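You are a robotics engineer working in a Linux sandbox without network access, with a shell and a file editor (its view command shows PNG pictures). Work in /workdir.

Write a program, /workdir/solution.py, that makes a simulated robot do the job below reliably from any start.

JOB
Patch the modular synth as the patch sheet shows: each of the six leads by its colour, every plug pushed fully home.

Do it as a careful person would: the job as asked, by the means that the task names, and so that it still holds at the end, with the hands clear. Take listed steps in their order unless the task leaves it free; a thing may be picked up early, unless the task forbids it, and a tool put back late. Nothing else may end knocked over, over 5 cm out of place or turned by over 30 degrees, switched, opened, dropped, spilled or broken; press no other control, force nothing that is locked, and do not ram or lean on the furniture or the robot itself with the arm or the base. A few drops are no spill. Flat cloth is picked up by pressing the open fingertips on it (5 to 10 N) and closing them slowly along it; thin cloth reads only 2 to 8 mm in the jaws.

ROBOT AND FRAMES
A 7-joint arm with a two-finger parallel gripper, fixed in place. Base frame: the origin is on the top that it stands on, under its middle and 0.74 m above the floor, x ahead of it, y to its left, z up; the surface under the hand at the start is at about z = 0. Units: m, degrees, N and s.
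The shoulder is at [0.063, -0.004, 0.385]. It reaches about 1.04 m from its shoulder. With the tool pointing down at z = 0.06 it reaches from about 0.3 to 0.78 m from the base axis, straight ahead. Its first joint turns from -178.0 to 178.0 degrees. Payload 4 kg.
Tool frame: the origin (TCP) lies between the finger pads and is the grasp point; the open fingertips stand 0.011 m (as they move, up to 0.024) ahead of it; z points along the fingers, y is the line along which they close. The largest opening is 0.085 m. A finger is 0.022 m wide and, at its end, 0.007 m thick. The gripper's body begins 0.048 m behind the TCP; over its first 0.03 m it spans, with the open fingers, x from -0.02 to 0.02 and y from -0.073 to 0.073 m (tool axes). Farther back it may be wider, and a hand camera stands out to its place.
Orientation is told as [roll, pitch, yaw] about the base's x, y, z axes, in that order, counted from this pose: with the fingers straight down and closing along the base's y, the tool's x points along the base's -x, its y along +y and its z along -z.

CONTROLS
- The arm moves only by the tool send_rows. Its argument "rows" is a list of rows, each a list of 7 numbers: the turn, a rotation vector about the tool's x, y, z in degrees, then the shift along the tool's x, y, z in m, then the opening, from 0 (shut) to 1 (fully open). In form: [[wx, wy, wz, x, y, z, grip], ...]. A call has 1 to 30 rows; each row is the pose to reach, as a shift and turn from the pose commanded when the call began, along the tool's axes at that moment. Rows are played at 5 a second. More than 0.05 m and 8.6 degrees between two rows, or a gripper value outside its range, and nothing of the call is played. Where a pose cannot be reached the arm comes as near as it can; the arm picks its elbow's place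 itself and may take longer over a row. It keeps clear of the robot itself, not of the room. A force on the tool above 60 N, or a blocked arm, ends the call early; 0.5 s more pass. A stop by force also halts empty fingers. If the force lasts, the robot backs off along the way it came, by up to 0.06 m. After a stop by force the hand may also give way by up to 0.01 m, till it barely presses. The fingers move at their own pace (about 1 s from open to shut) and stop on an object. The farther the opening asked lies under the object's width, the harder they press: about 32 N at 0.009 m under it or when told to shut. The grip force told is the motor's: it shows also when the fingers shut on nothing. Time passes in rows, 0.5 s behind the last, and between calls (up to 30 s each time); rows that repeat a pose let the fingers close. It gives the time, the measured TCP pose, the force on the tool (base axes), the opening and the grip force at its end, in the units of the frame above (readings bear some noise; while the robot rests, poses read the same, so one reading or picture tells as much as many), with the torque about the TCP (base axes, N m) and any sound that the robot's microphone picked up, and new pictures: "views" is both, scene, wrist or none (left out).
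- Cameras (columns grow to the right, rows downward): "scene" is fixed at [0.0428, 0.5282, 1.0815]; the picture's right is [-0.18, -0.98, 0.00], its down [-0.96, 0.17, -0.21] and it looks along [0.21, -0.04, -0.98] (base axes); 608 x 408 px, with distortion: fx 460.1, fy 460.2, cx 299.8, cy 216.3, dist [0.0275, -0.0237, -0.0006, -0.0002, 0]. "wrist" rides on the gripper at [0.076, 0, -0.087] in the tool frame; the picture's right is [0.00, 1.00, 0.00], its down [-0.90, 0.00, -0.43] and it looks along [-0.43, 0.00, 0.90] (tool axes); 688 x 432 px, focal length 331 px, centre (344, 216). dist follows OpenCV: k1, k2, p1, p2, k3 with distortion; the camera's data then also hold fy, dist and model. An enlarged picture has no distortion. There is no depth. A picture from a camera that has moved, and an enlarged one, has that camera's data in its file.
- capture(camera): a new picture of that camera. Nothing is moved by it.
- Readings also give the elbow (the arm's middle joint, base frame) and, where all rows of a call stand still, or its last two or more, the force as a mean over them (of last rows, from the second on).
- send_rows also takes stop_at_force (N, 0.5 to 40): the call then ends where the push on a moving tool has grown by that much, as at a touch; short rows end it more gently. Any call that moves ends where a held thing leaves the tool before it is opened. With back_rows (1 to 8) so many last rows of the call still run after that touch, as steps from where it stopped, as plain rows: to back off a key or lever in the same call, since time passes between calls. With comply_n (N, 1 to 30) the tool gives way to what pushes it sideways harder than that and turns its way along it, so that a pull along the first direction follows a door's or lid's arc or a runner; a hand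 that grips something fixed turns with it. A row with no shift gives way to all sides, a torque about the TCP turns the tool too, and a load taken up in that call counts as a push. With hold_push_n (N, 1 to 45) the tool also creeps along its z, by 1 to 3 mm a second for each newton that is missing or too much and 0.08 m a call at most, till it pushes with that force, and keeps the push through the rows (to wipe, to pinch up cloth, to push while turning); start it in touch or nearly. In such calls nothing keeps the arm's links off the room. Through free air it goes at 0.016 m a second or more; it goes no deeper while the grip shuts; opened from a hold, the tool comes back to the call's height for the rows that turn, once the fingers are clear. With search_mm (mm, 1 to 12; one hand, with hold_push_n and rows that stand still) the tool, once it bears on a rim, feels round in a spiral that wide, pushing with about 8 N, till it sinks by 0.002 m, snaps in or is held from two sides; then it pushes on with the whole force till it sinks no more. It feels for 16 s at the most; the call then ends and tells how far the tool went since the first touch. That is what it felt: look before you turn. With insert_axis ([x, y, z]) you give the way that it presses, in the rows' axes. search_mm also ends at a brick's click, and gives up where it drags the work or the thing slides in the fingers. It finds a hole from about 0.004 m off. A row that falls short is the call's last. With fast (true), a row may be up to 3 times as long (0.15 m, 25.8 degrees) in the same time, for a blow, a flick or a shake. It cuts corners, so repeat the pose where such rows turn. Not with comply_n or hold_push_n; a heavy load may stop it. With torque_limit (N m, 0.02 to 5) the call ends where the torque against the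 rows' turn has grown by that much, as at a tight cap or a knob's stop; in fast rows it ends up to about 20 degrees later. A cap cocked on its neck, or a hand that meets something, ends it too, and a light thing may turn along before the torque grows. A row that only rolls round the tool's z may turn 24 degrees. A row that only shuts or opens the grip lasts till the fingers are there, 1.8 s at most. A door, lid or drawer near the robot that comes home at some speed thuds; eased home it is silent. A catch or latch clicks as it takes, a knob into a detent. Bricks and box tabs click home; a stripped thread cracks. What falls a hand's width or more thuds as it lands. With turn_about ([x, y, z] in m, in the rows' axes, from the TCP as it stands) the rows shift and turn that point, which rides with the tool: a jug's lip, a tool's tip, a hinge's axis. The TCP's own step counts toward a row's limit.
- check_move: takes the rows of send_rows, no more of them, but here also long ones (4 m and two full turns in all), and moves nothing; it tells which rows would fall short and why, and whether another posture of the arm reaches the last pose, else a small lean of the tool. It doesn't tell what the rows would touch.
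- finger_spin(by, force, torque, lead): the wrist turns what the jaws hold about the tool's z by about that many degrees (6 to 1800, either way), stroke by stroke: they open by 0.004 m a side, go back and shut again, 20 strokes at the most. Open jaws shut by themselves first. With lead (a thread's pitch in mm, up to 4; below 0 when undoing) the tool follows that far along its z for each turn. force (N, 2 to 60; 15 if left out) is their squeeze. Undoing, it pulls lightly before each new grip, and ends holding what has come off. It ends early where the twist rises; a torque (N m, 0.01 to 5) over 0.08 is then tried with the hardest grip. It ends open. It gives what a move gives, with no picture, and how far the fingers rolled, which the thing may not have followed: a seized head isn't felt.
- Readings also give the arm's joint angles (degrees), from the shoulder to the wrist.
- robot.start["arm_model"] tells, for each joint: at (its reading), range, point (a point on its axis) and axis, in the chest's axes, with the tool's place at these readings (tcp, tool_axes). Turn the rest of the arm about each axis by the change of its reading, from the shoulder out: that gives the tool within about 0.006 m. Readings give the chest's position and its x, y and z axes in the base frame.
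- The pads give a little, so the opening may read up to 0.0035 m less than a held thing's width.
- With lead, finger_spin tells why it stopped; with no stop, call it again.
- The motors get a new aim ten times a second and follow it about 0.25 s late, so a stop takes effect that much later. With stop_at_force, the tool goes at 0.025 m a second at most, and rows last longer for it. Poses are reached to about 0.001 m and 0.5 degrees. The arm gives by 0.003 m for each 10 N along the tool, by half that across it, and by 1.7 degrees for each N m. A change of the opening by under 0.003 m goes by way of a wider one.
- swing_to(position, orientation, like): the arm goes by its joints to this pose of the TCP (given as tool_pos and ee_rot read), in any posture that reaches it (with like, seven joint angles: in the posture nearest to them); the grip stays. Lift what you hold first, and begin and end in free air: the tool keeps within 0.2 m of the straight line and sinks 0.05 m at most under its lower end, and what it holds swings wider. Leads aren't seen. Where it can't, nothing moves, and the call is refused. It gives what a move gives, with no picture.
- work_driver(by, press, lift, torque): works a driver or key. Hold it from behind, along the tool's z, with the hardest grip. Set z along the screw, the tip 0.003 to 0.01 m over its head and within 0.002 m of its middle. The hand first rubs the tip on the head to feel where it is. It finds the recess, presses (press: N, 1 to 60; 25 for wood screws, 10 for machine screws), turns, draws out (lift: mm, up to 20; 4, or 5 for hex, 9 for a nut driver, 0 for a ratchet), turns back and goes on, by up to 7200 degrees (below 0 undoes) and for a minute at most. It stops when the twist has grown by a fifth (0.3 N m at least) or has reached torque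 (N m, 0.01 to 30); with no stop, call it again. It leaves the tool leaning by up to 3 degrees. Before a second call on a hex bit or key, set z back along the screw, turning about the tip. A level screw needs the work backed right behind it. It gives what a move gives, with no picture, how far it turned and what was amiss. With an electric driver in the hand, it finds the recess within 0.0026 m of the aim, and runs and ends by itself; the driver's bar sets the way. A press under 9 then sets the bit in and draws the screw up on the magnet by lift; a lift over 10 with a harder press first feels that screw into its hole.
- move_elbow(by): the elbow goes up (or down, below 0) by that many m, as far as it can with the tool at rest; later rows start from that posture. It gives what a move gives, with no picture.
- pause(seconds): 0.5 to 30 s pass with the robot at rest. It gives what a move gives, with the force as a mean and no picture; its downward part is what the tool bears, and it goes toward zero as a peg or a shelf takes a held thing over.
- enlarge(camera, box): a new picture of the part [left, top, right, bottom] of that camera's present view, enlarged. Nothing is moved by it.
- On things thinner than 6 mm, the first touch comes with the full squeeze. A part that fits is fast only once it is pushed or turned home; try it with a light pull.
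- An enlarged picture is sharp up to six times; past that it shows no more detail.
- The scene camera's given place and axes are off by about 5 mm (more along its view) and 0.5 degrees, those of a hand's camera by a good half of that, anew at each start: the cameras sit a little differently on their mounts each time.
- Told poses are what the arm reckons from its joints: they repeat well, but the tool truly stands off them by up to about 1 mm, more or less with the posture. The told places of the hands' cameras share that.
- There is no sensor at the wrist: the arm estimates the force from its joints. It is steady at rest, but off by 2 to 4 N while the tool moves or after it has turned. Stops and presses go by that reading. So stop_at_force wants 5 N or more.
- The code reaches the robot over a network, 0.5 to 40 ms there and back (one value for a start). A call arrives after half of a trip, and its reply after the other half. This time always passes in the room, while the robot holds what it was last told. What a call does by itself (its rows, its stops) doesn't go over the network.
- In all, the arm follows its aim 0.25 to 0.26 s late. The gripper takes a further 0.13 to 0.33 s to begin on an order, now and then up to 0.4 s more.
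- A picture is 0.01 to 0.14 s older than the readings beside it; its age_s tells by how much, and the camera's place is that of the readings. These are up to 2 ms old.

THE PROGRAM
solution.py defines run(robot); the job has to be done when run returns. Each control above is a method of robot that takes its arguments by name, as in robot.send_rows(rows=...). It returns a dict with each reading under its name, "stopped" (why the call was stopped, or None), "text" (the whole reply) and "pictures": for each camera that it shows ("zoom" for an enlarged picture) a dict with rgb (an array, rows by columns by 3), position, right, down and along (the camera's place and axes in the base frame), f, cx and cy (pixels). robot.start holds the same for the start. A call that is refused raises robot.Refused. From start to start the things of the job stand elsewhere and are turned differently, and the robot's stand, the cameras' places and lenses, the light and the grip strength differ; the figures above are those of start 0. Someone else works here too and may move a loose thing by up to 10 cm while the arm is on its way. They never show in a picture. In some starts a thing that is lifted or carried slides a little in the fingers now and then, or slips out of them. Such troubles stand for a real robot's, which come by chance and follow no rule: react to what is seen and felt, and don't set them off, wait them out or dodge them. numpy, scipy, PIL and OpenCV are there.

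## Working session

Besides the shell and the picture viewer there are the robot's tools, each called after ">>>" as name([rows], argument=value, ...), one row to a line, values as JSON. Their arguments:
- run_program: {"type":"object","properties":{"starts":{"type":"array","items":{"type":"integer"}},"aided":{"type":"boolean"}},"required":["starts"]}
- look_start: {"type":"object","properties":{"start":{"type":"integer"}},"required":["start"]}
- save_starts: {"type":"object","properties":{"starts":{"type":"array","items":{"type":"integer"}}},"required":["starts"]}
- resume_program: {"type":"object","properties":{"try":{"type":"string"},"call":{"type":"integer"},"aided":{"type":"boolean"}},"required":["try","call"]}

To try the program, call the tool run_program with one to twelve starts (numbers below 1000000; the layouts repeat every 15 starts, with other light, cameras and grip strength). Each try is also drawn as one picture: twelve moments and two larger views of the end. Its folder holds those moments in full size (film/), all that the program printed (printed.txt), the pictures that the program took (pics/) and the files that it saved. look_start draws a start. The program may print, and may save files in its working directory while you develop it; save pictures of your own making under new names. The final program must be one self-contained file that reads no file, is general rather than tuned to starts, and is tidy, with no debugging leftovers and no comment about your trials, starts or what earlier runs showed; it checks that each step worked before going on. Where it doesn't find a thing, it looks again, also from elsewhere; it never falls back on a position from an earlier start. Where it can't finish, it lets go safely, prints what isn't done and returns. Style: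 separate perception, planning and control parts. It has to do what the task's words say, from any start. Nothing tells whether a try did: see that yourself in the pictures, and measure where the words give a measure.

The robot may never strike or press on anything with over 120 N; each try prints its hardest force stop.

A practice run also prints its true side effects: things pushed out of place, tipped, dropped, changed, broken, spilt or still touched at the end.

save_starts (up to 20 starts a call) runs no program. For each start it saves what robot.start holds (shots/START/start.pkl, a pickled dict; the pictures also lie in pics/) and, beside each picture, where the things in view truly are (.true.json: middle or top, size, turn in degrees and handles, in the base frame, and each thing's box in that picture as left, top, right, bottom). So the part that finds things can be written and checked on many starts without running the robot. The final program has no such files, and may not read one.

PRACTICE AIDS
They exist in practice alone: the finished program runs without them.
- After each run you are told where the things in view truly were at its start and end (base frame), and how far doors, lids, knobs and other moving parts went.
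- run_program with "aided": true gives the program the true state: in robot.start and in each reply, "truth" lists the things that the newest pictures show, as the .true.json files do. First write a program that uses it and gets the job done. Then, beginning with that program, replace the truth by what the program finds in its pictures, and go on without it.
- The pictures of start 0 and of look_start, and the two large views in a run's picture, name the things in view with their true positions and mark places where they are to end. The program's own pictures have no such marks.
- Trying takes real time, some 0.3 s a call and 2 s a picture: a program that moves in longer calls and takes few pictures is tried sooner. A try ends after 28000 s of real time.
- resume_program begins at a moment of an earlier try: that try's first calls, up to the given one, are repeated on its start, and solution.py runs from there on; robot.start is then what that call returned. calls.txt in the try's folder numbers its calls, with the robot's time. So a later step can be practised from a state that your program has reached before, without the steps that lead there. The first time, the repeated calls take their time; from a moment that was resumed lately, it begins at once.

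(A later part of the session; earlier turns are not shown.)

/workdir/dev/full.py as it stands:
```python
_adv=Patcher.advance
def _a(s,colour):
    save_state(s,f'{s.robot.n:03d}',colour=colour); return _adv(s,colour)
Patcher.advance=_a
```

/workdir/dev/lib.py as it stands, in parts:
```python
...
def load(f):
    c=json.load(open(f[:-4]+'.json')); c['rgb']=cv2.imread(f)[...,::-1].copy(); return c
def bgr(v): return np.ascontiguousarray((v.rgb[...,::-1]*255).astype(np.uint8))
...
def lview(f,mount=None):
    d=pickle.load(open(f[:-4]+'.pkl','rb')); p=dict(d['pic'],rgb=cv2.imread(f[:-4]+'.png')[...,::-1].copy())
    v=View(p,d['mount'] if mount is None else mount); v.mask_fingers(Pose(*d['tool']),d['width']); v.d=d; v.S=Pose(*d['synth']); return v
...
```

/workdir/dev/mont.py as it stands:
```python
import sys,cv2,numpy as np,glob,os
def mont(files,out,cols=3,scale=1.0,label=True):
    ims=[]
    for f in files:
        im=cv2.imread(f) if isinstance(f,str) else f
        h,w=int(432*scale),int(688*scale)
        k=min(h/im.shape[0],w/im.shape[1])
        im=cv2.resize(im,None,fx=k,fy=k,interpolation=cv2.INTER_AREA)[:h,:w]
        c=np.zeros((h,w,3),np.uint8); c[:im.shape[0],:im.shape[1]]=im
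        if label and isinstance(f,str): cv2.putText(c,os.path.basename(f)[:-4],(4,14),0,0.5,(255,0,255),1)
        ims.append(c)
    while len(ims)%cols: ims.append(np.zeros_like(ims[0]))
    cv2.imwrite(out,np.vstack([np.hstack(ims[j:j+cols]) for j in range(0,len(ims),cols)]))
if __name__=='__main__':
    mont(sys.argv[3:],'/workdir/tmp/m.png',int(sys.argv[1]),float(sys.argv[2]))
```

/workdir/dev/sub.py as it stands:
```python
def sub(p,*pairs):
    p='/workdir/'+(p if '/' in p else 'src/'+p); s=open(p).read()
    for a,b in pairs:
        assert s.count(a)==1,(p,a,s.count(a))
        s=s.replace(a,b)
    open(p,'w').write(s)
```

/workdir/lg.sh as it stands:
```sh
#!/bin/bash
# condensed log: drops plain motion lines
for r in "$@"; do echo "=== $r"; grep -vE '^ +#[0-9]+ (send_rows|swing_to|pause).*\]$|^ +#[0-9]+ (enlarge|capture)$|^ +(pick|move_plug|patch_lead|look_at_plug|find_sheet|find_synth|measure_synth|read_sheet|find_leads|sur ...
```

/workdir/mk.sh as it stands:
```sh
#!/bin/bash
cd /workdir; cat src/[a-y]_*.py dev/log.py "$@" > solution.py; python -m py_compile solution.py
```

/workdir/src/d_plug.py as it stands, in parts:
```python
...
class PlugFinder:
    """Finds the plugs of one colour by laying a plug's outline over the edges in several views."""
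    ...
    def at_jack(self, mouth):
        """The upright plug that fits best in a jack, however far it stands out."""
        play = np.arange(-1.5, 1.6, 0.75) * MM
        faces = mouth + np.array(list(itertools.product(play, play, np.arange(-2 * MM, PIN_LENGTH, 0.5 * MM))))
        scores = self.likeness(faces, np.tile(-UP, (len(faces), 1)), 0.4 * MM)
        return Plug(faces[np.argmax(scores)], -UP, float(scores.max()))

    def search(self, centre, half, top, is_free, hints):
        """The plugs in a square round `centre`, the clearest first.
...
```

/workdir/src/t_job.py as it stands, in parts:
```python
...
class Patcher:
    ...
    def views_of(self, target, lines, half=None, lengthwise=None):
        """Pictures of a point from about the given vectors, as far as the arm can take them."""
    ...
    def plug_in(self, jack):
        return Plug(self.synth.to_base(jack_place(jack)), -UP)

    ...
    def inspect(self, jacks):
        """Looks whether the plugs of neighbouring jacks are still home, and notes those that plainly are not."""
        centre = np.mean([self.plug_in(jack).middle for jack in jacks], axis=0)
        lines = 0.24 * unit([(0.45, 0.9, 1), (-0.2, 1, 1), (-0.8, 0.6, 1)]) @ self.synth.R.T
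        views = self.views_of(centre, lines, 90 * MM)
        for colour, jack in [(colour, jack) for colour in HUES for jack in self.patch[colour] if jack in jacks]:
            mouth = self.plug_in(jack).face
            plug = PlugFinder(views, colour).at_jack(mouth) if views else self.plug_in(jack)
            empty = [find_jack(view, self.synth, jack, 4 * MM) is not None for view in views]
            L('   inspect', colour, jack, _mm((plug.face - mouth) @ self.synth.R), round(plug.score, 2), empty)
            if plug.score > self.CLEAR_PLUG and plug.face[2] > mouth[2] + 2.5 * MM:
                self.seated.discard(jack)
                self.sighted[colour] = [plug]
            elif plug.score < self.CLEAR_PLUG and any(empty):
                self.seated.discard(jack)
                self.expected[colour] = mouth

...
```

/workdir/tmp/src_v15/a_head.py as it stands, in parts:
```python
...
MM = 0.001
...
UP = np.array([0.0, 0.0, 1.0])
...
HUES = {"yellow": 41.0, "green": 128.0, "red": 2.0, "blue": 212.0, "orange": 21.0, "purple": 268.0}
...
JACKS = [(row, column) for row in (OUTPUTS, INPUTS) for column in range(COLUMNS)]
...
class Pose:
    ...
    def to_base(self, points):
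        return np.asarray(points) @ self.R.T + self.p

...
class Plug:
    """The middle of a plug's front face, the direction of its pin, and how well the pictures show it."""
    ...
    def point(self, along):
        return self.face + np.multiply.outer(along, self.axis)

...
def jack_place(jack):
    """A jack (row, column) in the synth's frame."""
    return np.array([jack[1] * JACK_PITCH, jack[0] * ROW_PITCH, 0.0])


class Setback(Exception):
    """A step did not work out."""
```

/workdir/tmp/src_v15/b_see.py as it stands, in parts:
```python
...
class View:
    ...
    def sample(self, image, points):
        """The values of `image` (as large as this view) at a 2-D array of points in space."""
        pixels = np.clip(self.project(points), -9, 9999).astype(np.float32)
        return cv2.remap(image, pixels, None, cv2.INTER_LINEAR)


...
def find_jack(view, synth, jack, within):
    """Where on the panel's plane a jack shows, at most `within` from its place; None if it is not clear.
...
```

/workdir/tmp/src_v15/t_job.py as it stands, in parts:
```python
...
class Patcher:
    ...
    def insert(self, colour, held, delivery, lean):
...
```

>>> run_program(starts=[1,6], aided=true)

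```text
start 1: the program ran to its end; ended at 794 s after 436 calls; force stops 0; side effects: none; picture: runs/016_start1/film.png
truly, at the start (base frame, m): yellow patch lead middle [0.322, 0.339, 0.012]; yellow patch plug middle [0.189, 0.338, 0.014], turned -90.0 degrees; yellow patch plug middle [0.455, 0.34, 0.014], turned -90.0 degrees; green patch lead middle [0.322, 0.379, 0.012]; green patch plug middle [0.188, 0.378, 0.014], turned -90.0 degrees; green patch plug middle [0.454, 0.38, 0.014], turned -90.0 degrees; red patch lead middle [0.321, 0.419, 0.012]; red patch plug middle [0.188, 0.418, 0.014], turned -90.0 degrees; red patch plug middle [0.454, 0.42, 0.014], turned -90.0 degrees; blue patch lead middle [0.321, 0.459, 0.012]; blue patch plug middle [0.188, 0.458, 0.014], turned -90.0 degrees; blue patch plug middle [0.454, 0.46, 0.014], turned -90.0 degrees; orange patch lead middle [0.321, 0.499, 0.012]; orange patch plug middle [0.188, 0.498, 0.014], turned -90.0 degrees; orange patch plug middle [0.454, 0.5, 0.014], turned -90.0 degrees; purple patch lead middle [0.32, 0.539, 0.012]
truly, at the end (base frame, m): yellow patch lead middle [0.28, 0.182, 0.123]; yellow patch plug middle [0.324, 0.155, 0.064], turned -166.0 degrees; yellow patch plug middle [0.286, 0.212, 0.064], turned -66.0 degrees; green patch lead middle [0.283, 0.146, 0.129]; green patch plug middle [0.285, 0.184, 0.064], turned 147.0 degrees; green patch plug middle [0.322, 0.099, 0.064], turned -112.0 degrees; red patch lead middle [0.281, 0.096, 0.124]; red patch plug middle [0.283, 0.129, 0.064], turned 122.0 degrees; red patch plug middle [0.32, 0.043, 0.064], turned -68.0 degrees; blue patch lead middle [0.284, 0.078, 0.122]; blue patch plug middle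 [0.282, 0.101, 0.064], turned 116.0 degrees; blue patch plug middle [0.32, 0.015, 0.064], turned -114.0 degrees; orange patch lead middle [0.276, 0.003, 0.13]; orange patch plug middle [0.279, 0.017, 0.064], turned 155.0 degrees; orange patch plug middle [0.319, -0.013, 0.064], turned -109.0 degrees; purple patch lead middle [0.282, 0.017, 0.128]
Trying again: the blue plug needs another posture.
Trying again: a move was stopped (stopped in row 4: the held thing left the tool; the commanded pose is now the measured one).
All six leads are patched.

start 6: the program ran to its end; ended at 652 s after 362 calls; force stops 0; side effects: none; picture: runs/016_start6/film.png
truly, at the start (base frame, m): yellow patch lead middle [0.342, 0.382, 0.012]; yellow patch plug middle [0.209, 0.381, 0.014], turned -90.0 degrees; yellow patch plug middle [0.475, 0.382, 0.014], turned -90.0 degrees; green patch lead middle [0.342, 0.421, 0.012]; green patch plug middle [0.209, 0.421, 0.014], turned -90.0 degrees; green patch plug middle [0.475, 0.422, 0.014], turned -90.0 degrees; red patch lead middle [0.342, 0.462, 0.012]; red patch plug middle [0.209, 0.461, 0.014], turned -90.0 degrees; red patch plug middle [0.475, 0.462, 0.014], turned -90.0 degrees; blue patch lead middle [0.341, 0.502, 0.012]; blue patch plug middle [0.209, 0.501, 0.014], turned -90.0 degrees; blue patch plug middle [0.474, 0.502, 0.014], turned -90.0 degrees; orange patch lead middle [0.341, 0.542, 0.012]; orange patch plug middle [0.208, 0.541, 0.014], turned -90.0 degrees; orange patch plug middle [0.474, 0.542, 0.014], turned -90.0 degrees; purple patch lead middle [0.341, 0.582, 0.012]
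truly, at the end (base frame, m): yellow patch lead middle [0.251, 0.255, 0.124]; yellow patch plug middle [0.294, 0.228, 0.064], turned -173.0 degrees; yellow patch plug middle [0.257, 0.286, 0.064], turned -67.0 degrees; green patch lead middle [0.253, 0.22, 0.129]; green patch plug middle [0.256, 0.258, 0.064], turned 145.0 degrees; green patch plug middle [0.29, 0.171, 0.064], turned -113.0 degrees; red patch lead middle [0.247, 0.164, 0.126]; red patch plug middle [0.252, 0.202, 0.064], turned 132.0 degrees; red patch plug middle [0.287, 0.116, 0.064], turned -68.0 degrees; blue patch lead middle [0.244, 0.144, 0.1]; blue patch plug middle [0.25, 0.174, 0.064], turned 147.0 degrees; blue patch plug middle [0.285, 0.088, 0.064], turned -69.0 degrees; orange patch lead middle [0.242, 0.076, 0.131]; orange patch plug middle [0.245, 0.09, 0.064], turned 165.0 degrees; orange patch plug middle [0.283, 0.06, 0.064], turned -110.0 degrees; purple patch lead middle [0.249, 0.091, 0.129]
All six leads are patched.
```

```bash
cd /workdir; for r in 016_start1 016_start6; do W=120 ./lg.sh $r | grep -vE 'plugs_in|SAVED|plan_lean -> [0-9]|heard: snap' | sed -E 's/ \[[-0-9 ]*\]\]//; s/plan_transfer -> Transfer/T/; s/look_at_grip ([a-z]*) -> \[Held/\1/' | tr -d '\n' | sed -E 's/ (T\[[^T]*T\[)/\n\1/g; s/ inspect/\ninspect/g'; echo; done
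```

```text
=== 016_start1 fit_synth -> [Pose[[0.2863 0.2118 0.0559] -91.9], [ 0.0043  0.0002  0.0001 -0.0008 -0.0001 -0.004 ]]
T[c1.0 slant30 skew0 lean60 T[c0.5 slant30 skew0 lean60 depth True (0.0 0.1 -0.8) orange[c(-2.4 0.2 27.1) pitch31.5 yaw0.6 s0.38] orange[c(-2.9 0.2 26.3) pitch31.7 yaw0.3 s0.30] probe target (-0.2 0.5 0.0) tip (-0.3 0.6 -5.5) True
T[c1.7 slant30 skew10 lean135 T[c0.9 slant30 skew10 lean135 depth True (-0.1 0.0 0.4) orange[c(-2.8 -0.5 26.8) pitch30.6 yaw-0.8 s0.29] orange[c(-3.9 -0.1 27.4) pitch31.3 yaw-0.9 s0.33] probe target (-0.7 0.1 0.0) tip (-1.2 0.1 -5.1) True
T[c0.9 slant30 skew0 lean60 T[c0.4 slant30 skew0 lean60 depth False (0.1 0.4 -1.1) purple[c(-2.2 -0.0 27.3) pitch29.2 yaw0.1 s0.36] purple[c(-2.8 -0.2 26.4) pitch30.0 yaw-0.1 s0.31] probe target (-0.2 1.1 0.0) tip (-0.1 1.6 -5.0) True
T[c4.1 slant30 skew40 lean135 T[c3.7 slant30 skew40 lean135 depth False (0.2 -1.8 -4.2) purple[c(4.7 0.4 27.4) pitch38.7 yaw3.0 s0.39] purple[c(2.6 0.8 30.4) pitch42.2 yaw2.6 s0.28] probe target (-0.9 0.3 0.0) tip (-0.4 -0.1 -5.5) True
T[c1.7 slant30 skew0 lean105 T[c1.2 slant30 skew0 lean105 depth False (0.1 0.2 -1.5) blue[c(-1.6 0.1 26.8) pitch30.7 yaw0.4 s0.36] blue[c(-3.0 0.0 26.4) pitch31.4 yaw0.4 s0.33] probe target (-0.8 0.0 0.0) tip (-0.9 0.3 -4.7) True T[c5.1 slant38 skew40 lean135 plan_transfer -> None pick SETBACK the blue plug needs another posture move_plug SETBACK the blue plug needs another posture advance SETBACK the blue plug needs another posture
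T[c7.0 slant43 skew-50 lean135 T[c6.7 slant43 skew-50 lean135 depth False (-2.0 -0.1 -4.1) #178 send_rows4 t=342.3 p=(24.2 51.5 43.0) w=0.0 stopped in row 4: the held thing left the tool pick SETBACK a move was stopped (stopped in row 4: the held thing left the tool move_plug SETBACK a move was stopped (stopped in row 4: the held thing left the tool advance SETBACK a move was stopped (stopped in row 4: the held thing left the tool
inspect blue (1, 7) (0.7 0.0 -1.5) 0.29 [True, True, True]
T[c1.7 slant30 skew-120 lean105 T[c1.2 slant30 skew180 lean105 depth False (-1.7 -3.9 0.2) #215 send_rows4 t=401.4 p=(180.3 46.4 51.1) w=0.0108 heard: pop blue[c(1.1 0.1 25.6) pitch30.1 yaw0.3 s0.33] blue[c(1.1 0.1 26.6) pitch31.0 yaw0.8 s0.36] probe target (-0.7 0.4 0.0) tip (-0.7 -0.0 -5.3) True
T[c1.3 slant30 skew10 lean135 T[c0.7 slant30 skew10 lean135 depth True (0.8 0.2 -1.4) blue[c(-1.1 -0.6 27.8) pitch29.4 yaw-0.7 s0.37] blue[c(-2.5 -0.1 28.7) pitch28.6 yaw-1.2 s0.31] probe target (-0.1 0.2 0.0) tip (-0.0 -0.5 -5.5) True
T[c1.7 slant30 skew0 lean105 T[c1.2 slant30 skew0 lean105 depth False (0.0 -0.1 -0.7) red[c(-2.5 0.4 26.4) pitch30.9 yaw0.5 s0.34] red[c(-3.2 0.2 26.0) pitch30.7 yaw0.8 s0.33] probe target (-0.3 0.5 0.0) tip (-0.2 0.6 -5.9) True
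T[c2.5 slant34 skew0 lean135 T[c1.2 slant30 skew0 lean135 depth True (-0.0 1.4 1.2) red[c(-3.9 -0.7 28.3) pitch32.0 yaw-1.2 s0.41] red[c(-4.1 0.0 28.1) pitch32.0 yaw-1.0 s0.34] probe target (-0.3 0.2 0.0) tip (-0.5 0.6 -6.2) True
T[c1.0 slant30 skew0 lean60 T[c0.5 slant30 skew0 lean60 depth True (-0.3 0.1 -0.6) green[c(-2.7 0.3 26.8) pitch32.2 yaw-0.4 s0.34] green[c(-4.4 0.3 28.1) pitch34.0 yaw-0.4 s0.27] probe target (0.3 0.5 0.0) tip (-0.4 -0.9 -6.0) True
T[c1.5 slant30 skew-10 lean135 T[c0.8 slant30 skew0 lean135 depth False (-0.9 -1.8 -3.2) green[c(0.5 0.2 25.1) pitch31.8 yaw1.2 s0.33] green[c(-0.7 0.4 27.1) pitch33.4 yaw0.9 s0.38] probe target (0.2 -0.4 0.0) tip (0.5 -0.6 -5.2) True
T[c1.7 slant30 skew0 lean105 T[c1.3 slant30 skew0 lean105 depth False (0.2 0.1 -2.0) yellow[c(-1.3 0.0 26.0) pitch30.0 yaw-0.0 s0.29] yellow[c(-2.1 0.2 25.5) pitch30.2 yaw-0.1 s0.35] probe target (-0.2 0.3 0.0) tip (-0.4 1.0 -5.8) True
T[c4.6 slant43 skew20 lean135 T[c2.6 slant38 skew20 lean135 depth False (-0.5 -0.2 -1.9) yellow[c(1.1 0.3 27.3) pitch39.0 yaw3.5 s0.35] yellow[c(-1.3 0.6 30.1) pitch41.3 yaw2.7 s0.30] probe target (-0.3 0.1 0.0) tip (-0.1 0.2 -5.7) True
inspect yellow (0, 0) (-0.0 0.7 -0.5) 0.29 [True, False, False]
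inspect yellow (1, 2) (-0.0 0.7 0.0) 0.25 [False, True, False]
inspect green (0, 1) (-0.0 0.7 0.5) 0.28 [False, True, False]
inspect green (1, 4) (-0.0 0.7 0.0) 0.27 [True, True, True]
inspect red (0, 3) (-0.0 0.7 -1.0) 0.34 [False, True, False]
inspect blue (0, 4) (-0.0 0.7 0.0) 0.35 [True, True, False]
inspect red (1, 6) (0.0 0.0 -1.0) 0.34 [False, True, True]
inspect blue (1, 7) (0.7 0.0 -1.5) 0.33 [False, True, True]
inspect orange (0, 7) (0.8 -0.7 -2.0) 0.23 [True, True, False]
inspect orange (1, 8) (0.7 0.0 -2.0) 0.3 [True, True, True]
inspect purple (0, 5) (0.0 0.0 -1.0) 0.26 [False, True, False]
inspect purple (1, 9) (0.7 0.0 -1.0) 0.24 [True, False, True] patch_all -> None
=== 016_start6 fit_synth -> [Pose[[0.2568 0.2868 0.0555] -93.6], [ 0.0013  0.0023  0.0019  0.0009 -0.0008 -0.0041]]
T[c1.0 slant30 skew0 lean60 T[c0.5 slant30 skew0 lean60 depth False (0.1 0.4 -1.6) orange[c(-1.5 0.9 25.8) pitch31.7 yaw0.7 s0.36] orange[c(-2.8 1.3 26.3) pitch32.8 yaw0.5 s0.37] probe target (1.2 -1.4 0.0) tip (1.6 -0.3 -6.0) True
T[c3.3 slant30 skew30 lean135 T[c2.8 slant30 skew30 lean135 depth True (-0.2 -0.2 -1.0) orange[c(-0.5 0.9 30.7) pitch30.7 yaw2.5 s0.34] orange[c(-1.2 1.0 29.6) pitch31.7 yaw2.3 s0.33] probe target (1.2 0.7 0.0) tip (0.8 1.4 -4.5) True
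T[c1.0 slant30 skew0 lean60 T[c0.5 slant30 skew0 lean60 depth False (-0.0 1.0 -1.1) purple[c(-1.8 0.8 26.9) pitch31.3 yaw0.9 s0.34] purple[c(-3.7 1.3 27.9) pitch32.4 yaw0.6 s0.30] probe target (1.3 -1.0 0.0) tip (1.3 -0.8 -4.9) True
T[c2.1 slant30 skew30 lean135 T[c1.2 slant30 skew20 lean135 depth False (0.1 -0.6 -3.8) purple[c(0.4 0.9 24.5) pitch32.5 yaw-0.4 s0.31] purple[c(-0.8 0.8 23.9) pitch33.3 yaw-0.9 s0.34] probe target (1.6 0.6 0.0) tip (1.2 0.8 -5.2) True
T[c1.6 slant30 skew0 lean105 T[c1.2 slant30 skew0 lean105 depth False (-0.1 -0.1 -1.2) blue[c(-1.7 1.4 26.6) pitch30.7 yaw0.7 s0.38] blue[c(-3.5 1.1 27.7) pitch32.1 yaw0.4 s0.32] probe target (1.7 -0.3 0.0) tip (1.6 0.1 -5.0) True
T[c2.9 slant30 skew30 lean135 T[c2.1 slant30 skew30 lean135 depth True (0.0 0.4 -0.4) blue[c(-2.5 0.7 27.1) pitch31.0 yaw0.1 s0.38] blue[c(-3.4 0.6 25.3) pitch31.8 yaw-0.6 s0.27] probe target (1.3 0.7 0.0) tip (0.8 1.4 -5.9) True
T[c1.7 slant30 skew0 lean105 T[c1.2 slant30 skew0 lean105 depth False (0.1 0.7 -0.8) red[c(-2.1 0.7 26.5) pitch30.7 yaw-1.0 s0.35] red[c(-3.3 0.9 26.7) pitch31.1 yaw-0.9 s0.35] probe target (1.9 -0.3 0.0) tip (1.8 0.4 -5.8) True
T[c1.6 slant30 skew-10 lean135 T[c0.5 slant30 skew0 lean135 depth False (0.5 -0.5 -1.2) red[c(-1.6 0.4 26.9) pitch30.4 yaw-1.2 s0.35] red[c(-2.4 0.3 25.9) pitch30.7 yaw-0.9 s0.35] probe target (1.7 0.4 0.0) tip (0.7 1.3 -6.1) True
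T[c1.0 slant30 skew0 lean60 T[c0.5 slant30 skew0 lean60 depth True (0.0 0.6 -0.8) green[c(-2.8 0.8 27.6) pitch29.1 yaw0.5 s0.35] green[c(-4.9 1.2 29.4) pitch30.5 yaw0.4 s0.32] probe target (1.4 -1.1 0.0) tip (1.0 -1.5 -5.2) True
T[c1.4 slant30 skew-10 lean135 T[c1.1 slant30 skew0 lean150 depth False (-0.4 -1.3 -3.4) green[c(0.1 0.5 25.5) pitch30.0 yaw-0.8 s0.35] green[c(-1.7 0.5 27.4) pitch31.7 yaw-0.7 s0.32] probe target (1.5 0.7 0.0) tip (2.0 0.3 -6.1) True
T[c1.6 slant30 skew0 lean105 T[c1.3 slant30 skew0 lean105 depth True (-0.3 0.1 -0.1) yellow[c(-2.7 0.9 28.0) pitch28.0 yaw-0.1 s0.31] yellow[c(-3.5 0.6 27.3) pitch28.2 yaw-0.1 s0.37] probe target (1.7 0.1 0.0) tip (1.5 0.9 -5.6) True
T[c2.4 slant38 skew0 lean135 T[c1.7 slant30 skew-10 lean135 depth False (0.3 0.6 -1.4) yellow[c(-1.4 0.2 26.4) pitch32.0 yaw-0.7 s0.33] yellow[c(-1.3 0.7 25.6) pitch31.9 yaw-0.8 s0.37] probe target (1.7 0.6 0.0) tip (0.3 2.0 -5.2) True
inspect yellow (0, 0) (1.5 0.1 -1.5) 0.36 [False, False, False]
inspect yellow (1, 2) (0.7 0.0 -1.0) 0.3 [True, True, True]
inspect green (0, 1) (1.5 0.1 -1.0) 0.27 [True, True, True]
inspect green (1, 4) (1.5 0.1 0.0) 0.32 [True, True, True]
inspect red (0, 3) (1.5 0.1 -1.0) 0.35 [True, True, True]
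inspect blue (0, 4) (1.5 0.8 -0.5) 0.34 [False, True, True]
inspect red (1, 6) (1.5 0.1 0.0) 0.39 [True, True, True]
inspect blue (1, 7) (1.5 0.1 -0.5) 0.36 [True, True, True]
inspect orange (0, 7) (1.5 0.1 0.5) 0.29 [False, True, True]
inspect orange (1, 8) (1.5 0.1 0.5) 0.37 [True, True, True]
inspect purple (0, 5) (1.5 -0.7 0.0) 0.3 [True, False, False]
inspect purple (1, 9) (1.5 0.1 0.0) 0.32 [True, True, True] patch_all -> None
```

View /workdir/runs/016_start6/film.png

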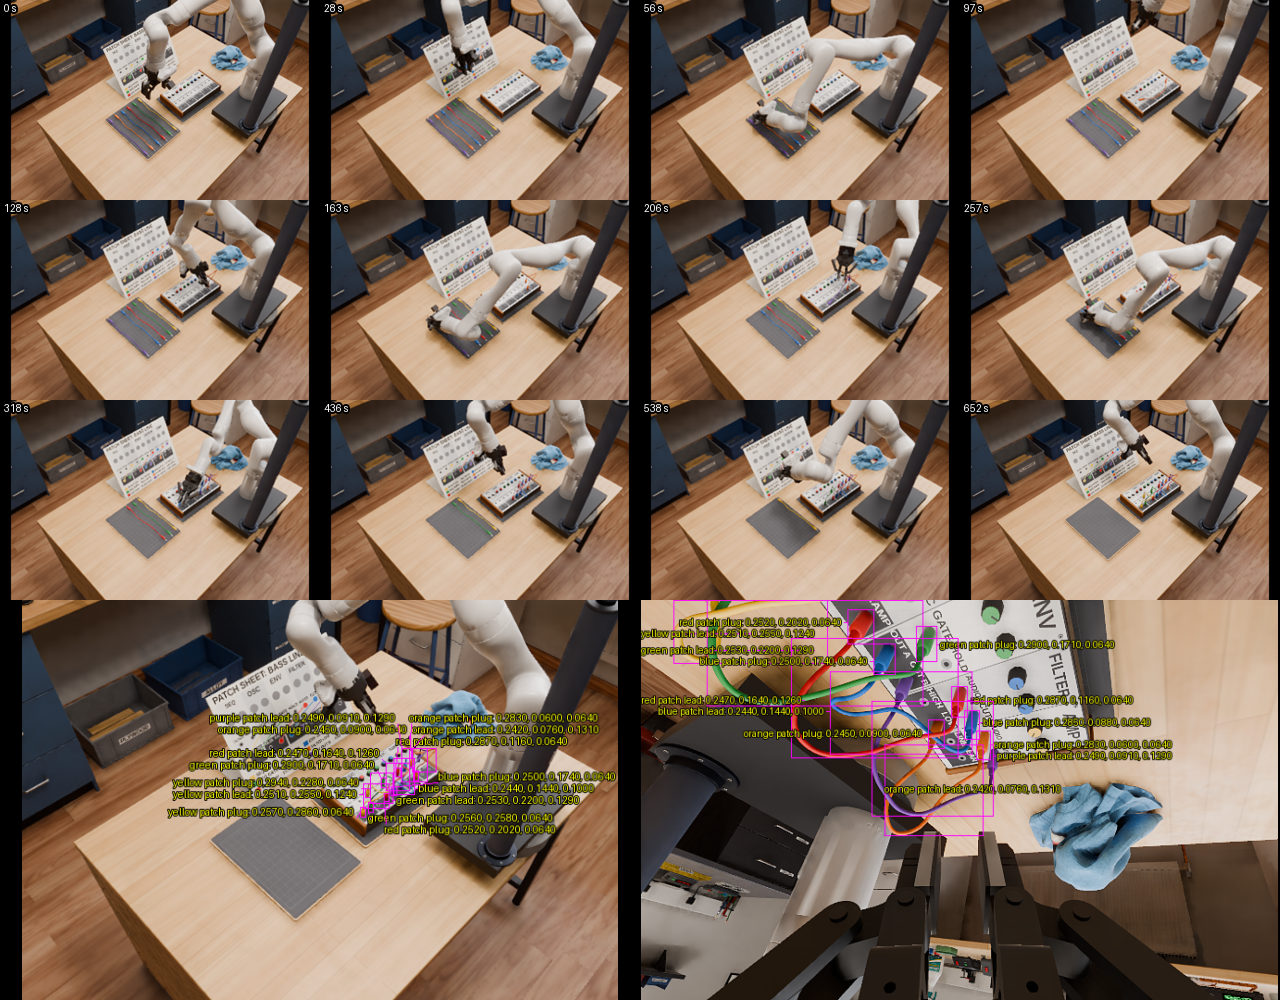

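```bash
cd /workdir/dev && cat > t_insp.py <<'E'
from lib import *
PATCH=dict(yellow=((0,0),(1,2)),green=((0,1),(1,4)),red=((0,3),(1,6)),blue=((0,4),(1,7)),orange=((0,7),(1,8)),purple=((0,5),(1,9)))
ims=[]
for r in sys.argv[1:]:
    fs=[f for f in sorted(glob.glob(f'../runs/{r}/v*.pkl')) if 'inspect_all' in pickle.load(open(f,'rb'))['stack']][-6:]
    pos,neg=[],[]
    for h in (0,1):
        V=[lview(f) for f in fs[3*h:3*h+3]]; S=V[0].S; ims+=[bgr(v) for v in V]
        for c in HUES:
            F=PlugFinder(V,c)
            for j in JACKS:
                if j[1]//5!=h or (j not in PATCH[c] and any(j in p for p in PATCH.values())): continue
                m=S.to_base(jack_place(j)); p=F.at_jack(m)
                col=[float(v.sample(mp,Plug(m,-UP).point(np.array([[-.003,-.008,-.013,-.018]]))) [...,0].min()) for v,mp in zip(V,F.maps)]
                (pos if j in PATCH[c] else neg).append((round(p.score,2),round((p.face-m)[2]/MM,1),c,j,np.round(sorted(col),2).tolist()))
    print(r); print(' pos',*sorted(pos)[:3],'zmax',max(p[1] for p in pos)); print(' neg',*sorted(neg)[::-1][:3])
mont(ims[:6],'../tmp/m.png',3,0.9)
E
python t_insp.py 016_start1 016_start6
```

```text
016_start1
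 pos (0.23, np.float64(-2.0), 'orange', (0, 7), [0.0, 0.0, 0.11]) (0.24, np.float64(-1.0), 'purple', (1, 9), [0.03, 0.28, 0.31]) (0.25, np.float64(0.0), 'yellow', (1, 2), [0.07, 0.3, 0.73]) zmax 0.5
 neg (0.04, np.float64(13.0), 'orange', (1, 1), [0.0, 0.0, 0.02]) (0.04, np.float64(10.0), 'purple', (1, 5), [0.0, 0.0, 0.0]) (0.04, np.float64(-2.0), 'yellow', (0, 2), [0.0, 0.0, 0.0])
016_start6
 pos (0.27, np.float64(-1.0), 'green', (0, 1), [0.4, 0.47, 0.55]) (0.29, np.float64(0.5), 'orange', (0, 7), [0.01, 0.71, 0.8]) (0.3, np.float64(-1.0), 'yellow', (1, 2), [0.46, 0.55, 0.88]) zmax 0.5
 neg (0.05, np.float64(-2.0), 'red', (0, 6), [0.0, 0.0, 0.0]) (0.04, np.float64(13.5), 'orange', (0, 9), [0.0, 0.0, 0.0]) (0.04, np.float64(-2.0), 'blue', (0, 6), [0.0, 0.0, 0.0])
```

View /workdir/tmp/m.png

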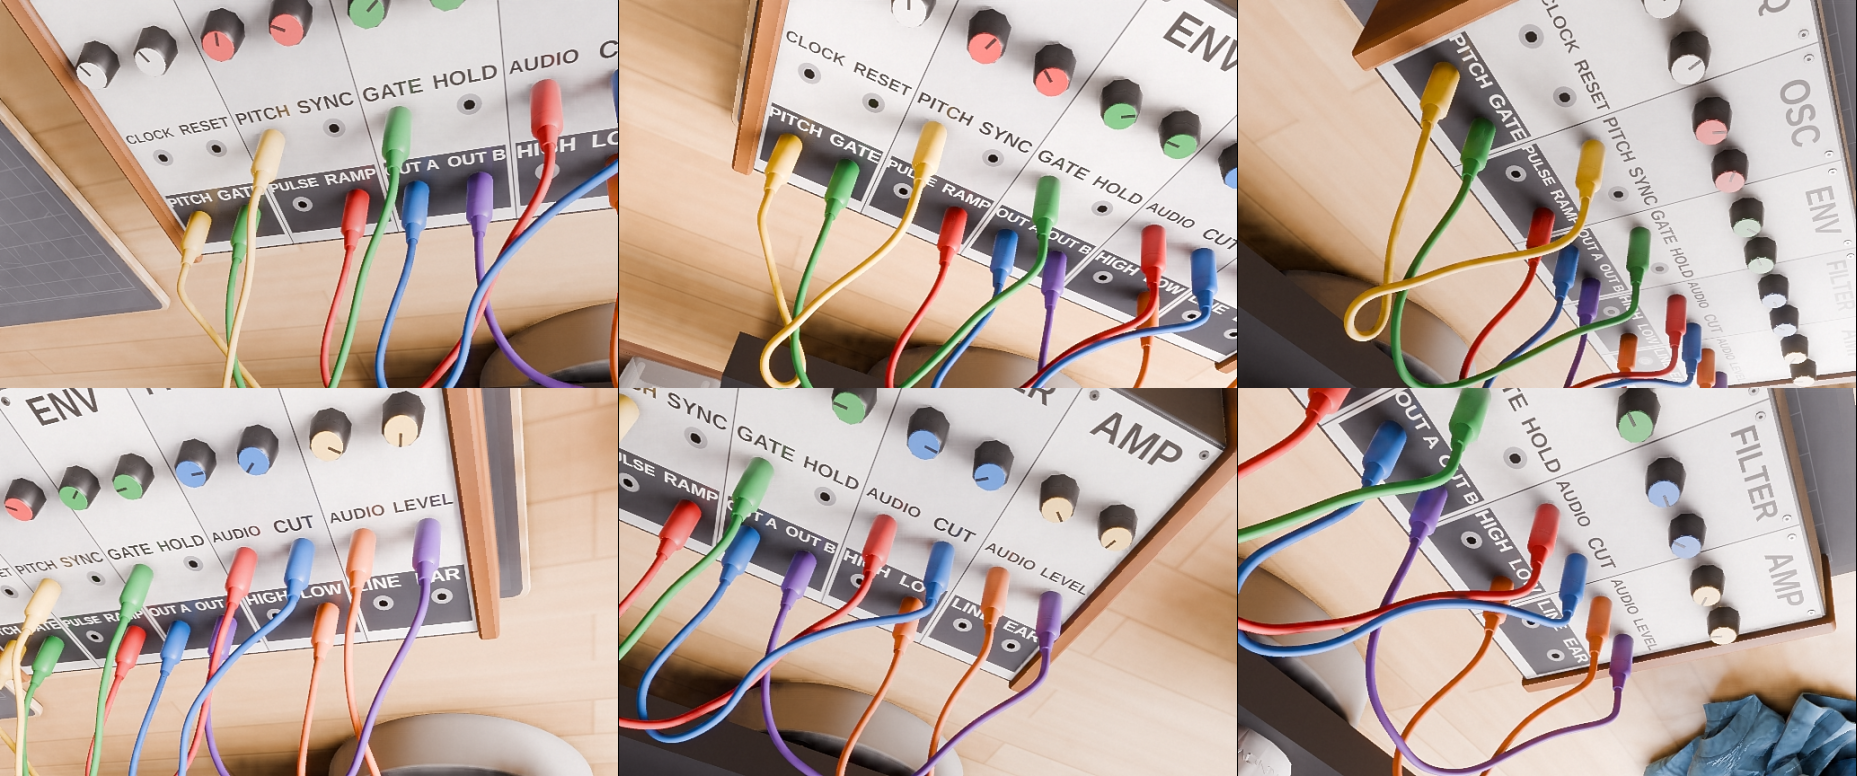

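```bash
cd /workdir && python - <<'E'
import sys; sys.path.insert(0,'/workdir/dev')
from sub import sub
sub('t_job.py',
('''            empty = [find_jack(view, self.synth, jack, 4 * MM) is not None for view in views]
''',''),
("round(plug.score, 2), empty)","round(plug.score, 2))"),
("elif plug.score < self.CLEAR_PLUG and any(empty):","elif plug.score < 0.4 * self.CLEAR_PLUG:"),
('''            plug = PlugFinder(views, colour).at_jack(mouth) if views else self.plug_in(jack)
''','''            plug = PlugFinder(views, colour).at_jack(mouth)
'''),
('''        views = self.views_of(centre, lines, 90 * MM)
''','''        views = self.views_of(centre, lines, 90 * MM)
        if len(views) < 2:
            raise Setback("the plugs could not be looked over")
'''))
E
cat > lg2.sh <<'E'
#!/bin/bash
for r in "$@"; do W=120 /workdir/lg.sh $r | grep -vE 'plugs_in|SAVED|plan_lean -> [0-9]|heard: snap|(move_plug|advance) SETBACK' | sed -E 's/ \[[-0-9 ]*\]\]//; s/plan_transfer -> Transfer/T/; s/look_at_grip ([a-z]*) -> \[Held/\1/; s/probe target/P/; s/ True$//' | tr -d '\n' | sed -E 's/ (T\[[^T]*T\[)/\n\1/g; s/ inspect/\n inspect/'; echo; done
E
cat > dev/brief.py <<'E'
"""one line per pick; only odd things"""
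import sys,re,numpy as np
for r in sys.argv[1:]:
    Ls=open(f'/workdir/runs/{r}/log.txt').read().split('\n'); print('===',r); out=[]; cur=''; n='0'; insp=[]
    for l in Ls:
        s=l.strip()
        m=re.match(r'#(\d+)',s)
        if m:
            n=m[1]
            if 'heard' in s and 'snap' not in s: cur+=' !heard:'+s.split('heard:')[1][:20]
            if 'stopped' in s and not re.search('as much as was asked|it sank and bears',s): cur+=f' !#{n} '+s.split('stopped')[1][:110]
            if 'went since' in s and 'snap' not in s: cur+=' !nosnap'
        elif s.startswith('SAVED'): out.append(cur); cur=f'#{n}'
        elif s.startswith('REFUSED'): cur+=' !REFUSED'
        elif s.startswith('look_at_plug') and '->' in s: cur+=' '+re.sub(r'\.\d(?=[ )])','',s.split()[1]+' '+s.split('Plug[c')[1].split(']')[0])+' '+T
        elif s.startswith('plan_transfer'):
            m=re.search(r'c([\d.]+) slant(\d+) skew(-?\d+)',s); T=f'T{m[1]}/{m[2]}/{m[3]}' if m else ''
            if not m: cur+=' Tnone'
        elif s.startswith('look_at_grip') and '->' in s:
            m=re.search(r'pitch(-?\d+)\S* yaw(-?\d+)\S* s0(\S\d+)',s); cur+=f' h{m[1]},{m[2]},{m[3]}'
        elif s.startswith('plan_lean -> None'): cur+=' nolean'
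        elif s.startswith('probe'): cur+=' P' if s.endswith('True') else ' Pblind'
        elif s.startswith('advance SETBACK'): cur+=' SETBACK:'+s[15:70]
        elif re.match(r'inspect \w+ \(',s): insp.append((float(s.split()[-1]),float(s.split()[-2][:-1])))
    out.append(cur)
    for o in out:
        if '-a' in sys.argv or re.search(r'!|SETBACK|none|nolean|blind|P .*P$',o) or not o.endswith('P') or re.search(r'T[3-9]\.|s0\.2|,\.2[0-5]',o): print(o)
    if insp: print('picks',len(out)-1,'inspect min score',min(insp)[0],'max z',max(z for s,z in insp))
E
python dev/brief.py 016_start1 016_start6; ./mk.sh dev/full.py
```

```text
=== 016_start1
Traceback (most recent call last):
  File "/workdir/dev/brief.py", line 24, in <module>
    elif re.match(r'inspect \w+ \(',s): insp.append((float(s.split()[-1]),float(s.split()[-2][:-1])))
                                                     ~~~~~^^^^^^^^^^^^^^^
ValueError: could not convert string to float: 'True]'
```

>>> run_program(starts=[14,11,5,3,9,12], aided=true)

```text
start 14: the program ran to its end; ended at 800 s after 457 calls; force stops 0; side effects: none; picture: runs/017_start14/film.png
truly, at the start (base frame, m): yellow patch lead middle [0.256, 0.397, 0.012]; yellow patch plug middle [0.124, 0.388, 0.014], turned -86.0 degrees; yellow patch plug middle [0.389, 0.405, 0.014], turned -87.0 degrees; green patch lead middle [0.254, 0.436, 0.012]; green patch plug middle [0.121, 0.428, 0.014], turned -86.0 degrees; green patch plug middle [0.387, 0.445, 0.014], turned -87.0 degrees; red patch lead middle [0.251, 0.476, 0.012]; red patch plug middle [0.119, 0.468, 0.014], turned -86.0 degrees; red patch plug middle [0.384, 0.484, 0.014], turned -87.0 degrees; blue patch lead middle [0.249, 0.516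, 0.012]; blue patch plug middle [0.116, 0.508, 0.014], turned -86.0 degrees; blue patch plug middle [0.382, 0.524, 0.014], turned -87.0 degrees; orange patch lead middle [0.247, 0.556, 0.012]; orange patch plug middle [0.114, 0.548, 0.014], turned -86.0 degrees; orange patch plug middle [0.379, 0.564, 0.014], turned -87.0 degrees; purple patch lead middle [0.244, 0.596, 0.012]
truly, at the end (base frame, m): yellow patch lead middle [0.246, 0.251, 0.116]; yellow patch plug middle [0.271, 0.248, 0.064], turned -158.0 degrees; yellow patch plug middle [0.235, 0.307, 0.064], turned -67.0 degrees; green patch lead middle [0.237, 0.244, 0.131]; green patch plug middle [0.234, 0.279, 0.064], turned 135.0 degrees; green patch plug middle [0.268, 0.193, 0.064], turned -112.0 degrees; red patch lead middle [0.226, 0.186, 0.127]; red patch plug middle [0.23, 0.223, 0.064], turned 126.0 degrees; red patch plug middle [0.265, 0.137, 0.064], turned -67.0 degrees; blue patch lead middle [0.223, 0.153, 0.128]; blue patch plug middle [0.228, 0.195, 0.064], turned 144.0 degrees; blue patch plug middle [0.263, 0.109, 0.064], turned -68.0 degrees; orange patch lead middle [0.214, 0.094, 0.122]; orange patch plug middle [0.223, 0.111, 0.064], turned -177.0 degrees; orange patch plug middle [0.261, 0.081, 0.064], turned -111.0 degrees; purple patch lead middle [0.217, 0.113, 0.119]
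Trying again: the orange plug did not arrive (None).
Trying again: the jaws do not hold the orange plug well.
Trying again: the jaws do not hold the blue plug well.
All six leads are patched.

start 11: the program ran to its end; ended at 656 s after 363 calls; force stops 0; side effects: none; picture: runs/017_start11/film.png
truly, at the start (base frame, m): yellow patch lead middle [0.337, 0.275, 0.012]; yellow patch plug middle [0.204, 0.266, 0.014], turned -86.0 degrees; yellow patch plug middle [0.47, 0.283, 0.014], turned -86.0 degrees; green patch lead middle [0.334, 0.315, 0.012]; green patch plug middle [0.202, 0.306, 0.014], turned -86.0 degrees; green patch plug middle [0.467, 0.323, 0.014], turned -86.0 degrees; red patch lead middle [0.332, 0.355, 0.012]; red patch plug middle [0.199, 0.346, 0.014], turned -86.0 degrees; red patch plug middle [0.464, 0.363, 0.014], turned -86.0 degrees; blue patch lead middle [0.329, 0.395, 0.012]; blue patch plug middle [0.196, 0.386, 0.014], turned -86.0 degrees; blue patch plug middle [0.462, 0.403, 0.014], turned -86.0 degrees; orange patch lead middle [0.327, 0.435, 0.012]; orange patch plug middle [0.194, 0.426, 0.014], turned -86.0 degrees; orange patch plug middle [0.459, 0.443, 0.014], turned -86.0 degrees; purple patch lead middle [0.324, 0.474, 0.012]
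truly, at the end (base frame, m): yellow patch lead middle [0.27, 0.15, 0.123]; yellow patch plug middle [0.316, 0.126, 0.064], turned 178.0 degrees; yellow patch plug middle [0.275, 0.181, 0.064], turned -63.0 degrees; green patch lead middle [0.275, 0.115, 0.128]; green patch plug middle [0.276, 0.153, 0.064], turned 129.0 degrees; green patch plug middle [0.318, 0.07, 0.064], turned -108.0 degrees; red patch lead middle [0.275, 0.06, 0.126]; red patch plug middle [0.277, 0.097, 0.064], turned 122.0 degrees; red patch plug middle [0.319, 0.014, 0.064], turned -64.0 degrees; blue patch lead middle [0.276, 0.039, 0.095]; blue patch plug middle [0.278, 0.069, 0.064], turned 155.0 degrees; blue patch plug middle [0.319, -0.014, 0.064], turned -66.0 degrees; orange patch lead middle [0.271, -0.035, 0.124]; orange patch plug middle [0.279, -0.015, 0.064], turned 167.0 degrees; orange patch plug middle [0.32, -0.042, 0.064], turned -106.0 degrees; purple patch lead middle [0.279, -0.013, 0.121]
All six leads are patched.

start 5: the program ran to its end; ended at 678 s after 381 calls; force stops 0; side effects: none; picture: runs/017_start5/film.png
truly, at the start (base frame, m): yellow patch lead middle [0.322, 0.367, 0.012]; yellow patch plug middle [0.189, 0.373, 0.014], turned -92.0 degrees; yellow patch plug middle [0.454, 0.361, 0.014], turned -93.0 degrees; green patch lead middle [0.323, 0.407, 0.012]; green patch plug middle [0.191, 0.413, 0.014], turned -92.0 degrees; green patch plug middle [0.456, 0.401, 0.014], turned -93.0 degrees; red patch lead middle [0.325, 0.447, 0.012]; red patch plug middle [0.192, 0.453, 0.014], turned -92.0 degrees; red patch plug middle [0.458, 0.441, 0.014], turned -93.0 degrees; blue patch lead middle [0.327, 0.487, 0.012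]; blue patch plug middle [0.194, 0.493, 0.014], turned -92.0 degrees; blue patch plug middle [0.46, 0.481, 0.014], turned -93.0 degrees; orange patch lead middle [0.329, 0.527, 0.012]; orange patch plug middle [0.196, 0.533, 0.014], turned -92.0 degrees; orange patch plug middle [0.461, 0.521, 0.014], turned -93.0 degrees; purple patch lead middle [0.33, 0.567, 0.012]
truly, at the end (base frame, m): yellow patch lead middle [0.273, 0.23, 0.137]; yellow patch plug middle [0.298, 0.205, 0.064], turned 71.0 degrees; yellow patch plug middle [0.246, 0.25, 0.064], turned -55.0 degrees; green patch lead middle [0.263, 0.187, 0.13]; green patch plug middle [0.253, 0.222, 0.064], turned 156.0 degrees; green patch plug middle [0.311, 0.15, 0.064], turned -95.0 degrees; red patch lead middle [0.273, 0.131, 0.127]; red patch plug middle [0.265, 0.168, 0.064], turned 157.0 degrees; red patch plug middle [0.324, 0.095, 0.064], turned -52.0 degrees; blue patch lead middle [0.281, 0.101, 0.129]; blue patch plug middle [0.272, 0.141, 0.064], turned 146.0 degrees; blue patch plug middle [0.33, 0.068, 0.064], turned -49.0 degrees; orange patch lead middle [0.292, 0.043, 0.13]; orange patch plug middle [0.291, 0.059, 0.064], turned -175.0 degrees; orange patch plug middle [0.337, 0.041, 0.064], turned -94.0 degrees; purple patch lead middle [0.294, 0.061, 0.128]
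Trying again: the yellow plug is not where it was.
All six leads are patched.

start 3: the program ran to its end; ended at 866 s after 503 calls; force stops 0; side effects: none; picture: runs/017_start3/film.png
truly, at the start (base frame, m): yellow patch lead middle [0.52, 0.107, 0.012]; yellow patch plug middle [0.447, 0.218, 0.014], turned -146.0 degrees; yellow patch plug middle [0.594, -0.003, 0.014], turned -146.0 degrees; green patch lead middle [0.553, 0.129, 0.012]; green patch plug middle [0.48, 0.24, 0.014], turned -146.0 degrees; green patch plug middle [0.627, 0.019, 0.014], turned -146.0 degrees; red patch lead middle [0.587, 0.152, 0.012]; red patch plug middle [0.513, 0.262, 0.014], turned -146.0 degrees; red patch plug middle [0.66, 0.041, 0.014], turned -146.0 degrees; blue patch lead middle [0.62, 0.174, 0.012]; blue patch plug middle [0.546, 0.285, 0.014], turned -146.0 degrees; blue patch plug middle [0.694, 0.063, 0.014], turned -146.0 degrees; orange patch lead middle [0.653, 0.196, 0.012]; orange patch plug middle [0.58, 0.307, 0.014], turned -146.0 degrees; orange patch plug middle [0.727, 0.085, 0.014], turned -146.0 degrees; purple patch lead middle [0.687, 0.218, 0.012]
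truly, at the end (base frame, m): yellow patch lead middle [0.328, 0.03, 0.127]; yellow patch plug middle [0.354, -0.007, 0.064], turned 158.0 degrees; yellow patch plug middle [0.351, 0.061, 0.064], turned -97.0 degrees; green patch lead middle [0.313, 0.006, 0.127]; green patch plug middle [0.324, -0.055, 0.064], turned 40.0 degrees; green patch plug middle [0.336, 0.038, 0.064], turned -56.0 degrees; red patch lead middle [0.284, -0.039, 0.125]; red patch plug middle [0.306, -0.009, 0.064], turned 94.0 degrees; red patch plug middle [0.294, -0.102, 0.064], turned -95.0 degrees; blue patch lead middle [0.272, -0.057, 0.1]; blue patch plug middle [0.291, -0.033, 0.064], turned 115.0 degrees; blue patch plug middle [0.279, -0.125, 0.064], turned -98.0 degrees; orange patch lead middle [0.233, -0.114, 0.128]; orange patch plug middle [0.246, -0.104, 0.064], turned 116.0 degrees; orange patch plug middle [0.264, -0.149, 0.064], turned -137.0 degrees; purple patch lead middle [0.243, -0.104, 0.125]
Trying again: a move was stopped (stopped in row 3: the held thing left the tool; the commanded pose is now the measured one).
All six leads are patched.

start 9: the program ran to its end; ended at 682 s after 387 calls; force stops 0; side effects: none; picture: runs/017_start9/film.png
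truly, at the start (base frame, m): yellow patch lead middle [0.491, -0.286, 0.012]; yellow patch plug middle [0.452, -0.159, 0.014], turned -163.0 degrees; yellow patch plug middle [0.529, -0.413, 0.014], turned -163.0 degrees; green patch lead middle [0.529, -0.274, 0.012]; green patch plug middle [0.49, -0.147, 0.014], turned -163.0 degrees; green patch plug middle [0.568, -0.402, 0.014], turned -163.0 degrees; red patch lead middle [0.567, -0.263, 0.012]; red patch plug middle [0.529, -0.135, 0.014], turned -163.0 degrees; red patch plug middle [0.606, -0.39, 0.014], turned -163.0 degrees; blue patch lead middle [0.606, -0.251, 0.012]; blue patch plug middle [0.567, -0.124, 0.014], turned -163.0 degrees; blue patch plug middle [0.644, -0.378, 0.014], turned -163.0 degrees; orange patch lead middle [0.644, -0.239, 0.012]; orange patch plug middle [0.605, -0.112, 0.014], turned -163.0 degrees; orange patch plug middle [0.682, -0.367, 0.014], turned -163.0 degrees; purple patch lead middle [0.682, -0.228, 0.012]
truly, at the end (base frame, m): yellow patch lead middle [0.316, -0.199, 0.126]; yellow patch plug middle [0.305, -0.237, 0.064], turned 86.0 degrees; green patch lead middle [0.299, -0.199, 0.129]; green patch plug middle [0.333, -0.197, 0.064], turned 56.0 degrees; green patch plug middle [0.249, -0.237, 0.064], turned 159.0 degrees; red patch lead middle [0.254, -0.202, 0.113]; red patch plug middle [0.277, -0.197, 0.064], turned 44.0 degrees; red patch plug middle [0.193, -0.238, 0.064], turned -154.0 degrees; blue patch lead middle [0.22, -0.209, 0.131]; blue patch plug middle [0.249, -0.197, 0.064], turned -34.0 degrees; blue patch plug middle [0.165, -0.238, 0.064], turned -155.0 degrees; orange patch lead middle [0.147, -0.184, 0.116]; orange patch plug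 middle [0.165, -0.198, 0.064], turned 65.0 degrees; orange patch plug middle [0.137, -0.238, 0.064], turned 163.0 degrees; purple patch lead middle [0.164, -0.2, 0.119]; purple patch plug middle [0.221, -0.197, 0.064], turned 108.0 degrees
Trying again: the blue plug is not where it was.
All six leads are patched.

start 12: the program ran to its end; ended at 930 s after 538 calls; force stops 0; side effects: none; picture: runs/017_start12/film.png
truly, at the start (base frame, m): yellow patch lead middle [0.313, 0.394, 0.012]; yellow patch plug middle [0.181, 0.38, 0.014], turned -84.0 degrees; yellow patch plug middle [0.446, 0.408, 0.014], turned -84.0 degrees; green patch lead middle [0.309, 0.434, 0.012]; green patch plug middle [0.177, 0.42, 0.014], turned -84.0 degrees; green patch plug middle [0.441, 0.448, 0.014], turned -84.0 degrees; red patch lead middle [0.305, 0.474, 0.012]; red patch plug middle [0.173, 0.46, 0.014], turned -84.0 degrees; red patch plug middle [0.437, 0.488, 0.014], turned -84.0 degrees; blue patch lead middle [0.3, 0.514, 0.012]; blue patch plug middle [0.168, 0.499, 0.014], turned -84.0 degrees; blue patch plug middle [0.433, 0.528, 0.014], turned -84.0 degrees; orange patch lead middle [0.296, 0.553, 0.012]; orange patch plug middle [0.164, 0.539, 0.014], turned -84.0 degrees; orange patch plug middle [0.428, 0.568, 0.014], turned -84.0 degrees; purple patch lead middle [0.292, 0.593, 0.012]
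truly, at the end (base frame, m): yellow patch lead middle [0.248, 0.242, 0.122]; yellow patch plug middle [0.292, 0.216, 0.064], turned -147.0 degrees; yellow patch plug middle [0.256, 0.274, 0.064], turned -66.0 degrees; green patch lead middle [0.249, 0.205, 0.127]; green patch plug middle [0.254, 0.246, 0.064], turned 157.0 degrees; green patch plug middle [0.29, 0.16, 0.064], turned -112.0 degrees; red patch lead middle [0.247, 0.153, 0.127]; red patch plug middle [0.251, 0.191, 0.064], turned 122.0 degrees; red patch plug middle [0.287, 0.104, 0.064], turned -66.0 degrees; blue patch lead middle [0.248, 0.133, 0.094]; blue patch plug middle [0.25, 0.163, 0.064], turned 124.0 degrees; blue patch plug middle [0.285, 0.076, 0.064], turned -67.0 degrees; orange patch lead middle [0.237, 0.064, 0.126]; orange patch plug middle [0.245, 0.079, 0.064], turned 146.0 degrees; orange patch plug middle [0.284, 0.048, 0.064], turned -109.0 degrees; purple patch lead middle [0.249, 0.077, 0.128]
Trying again: the purple plug needs another posture.
Trying again: the blue plug is not where it was.
All six leads are patched.
```

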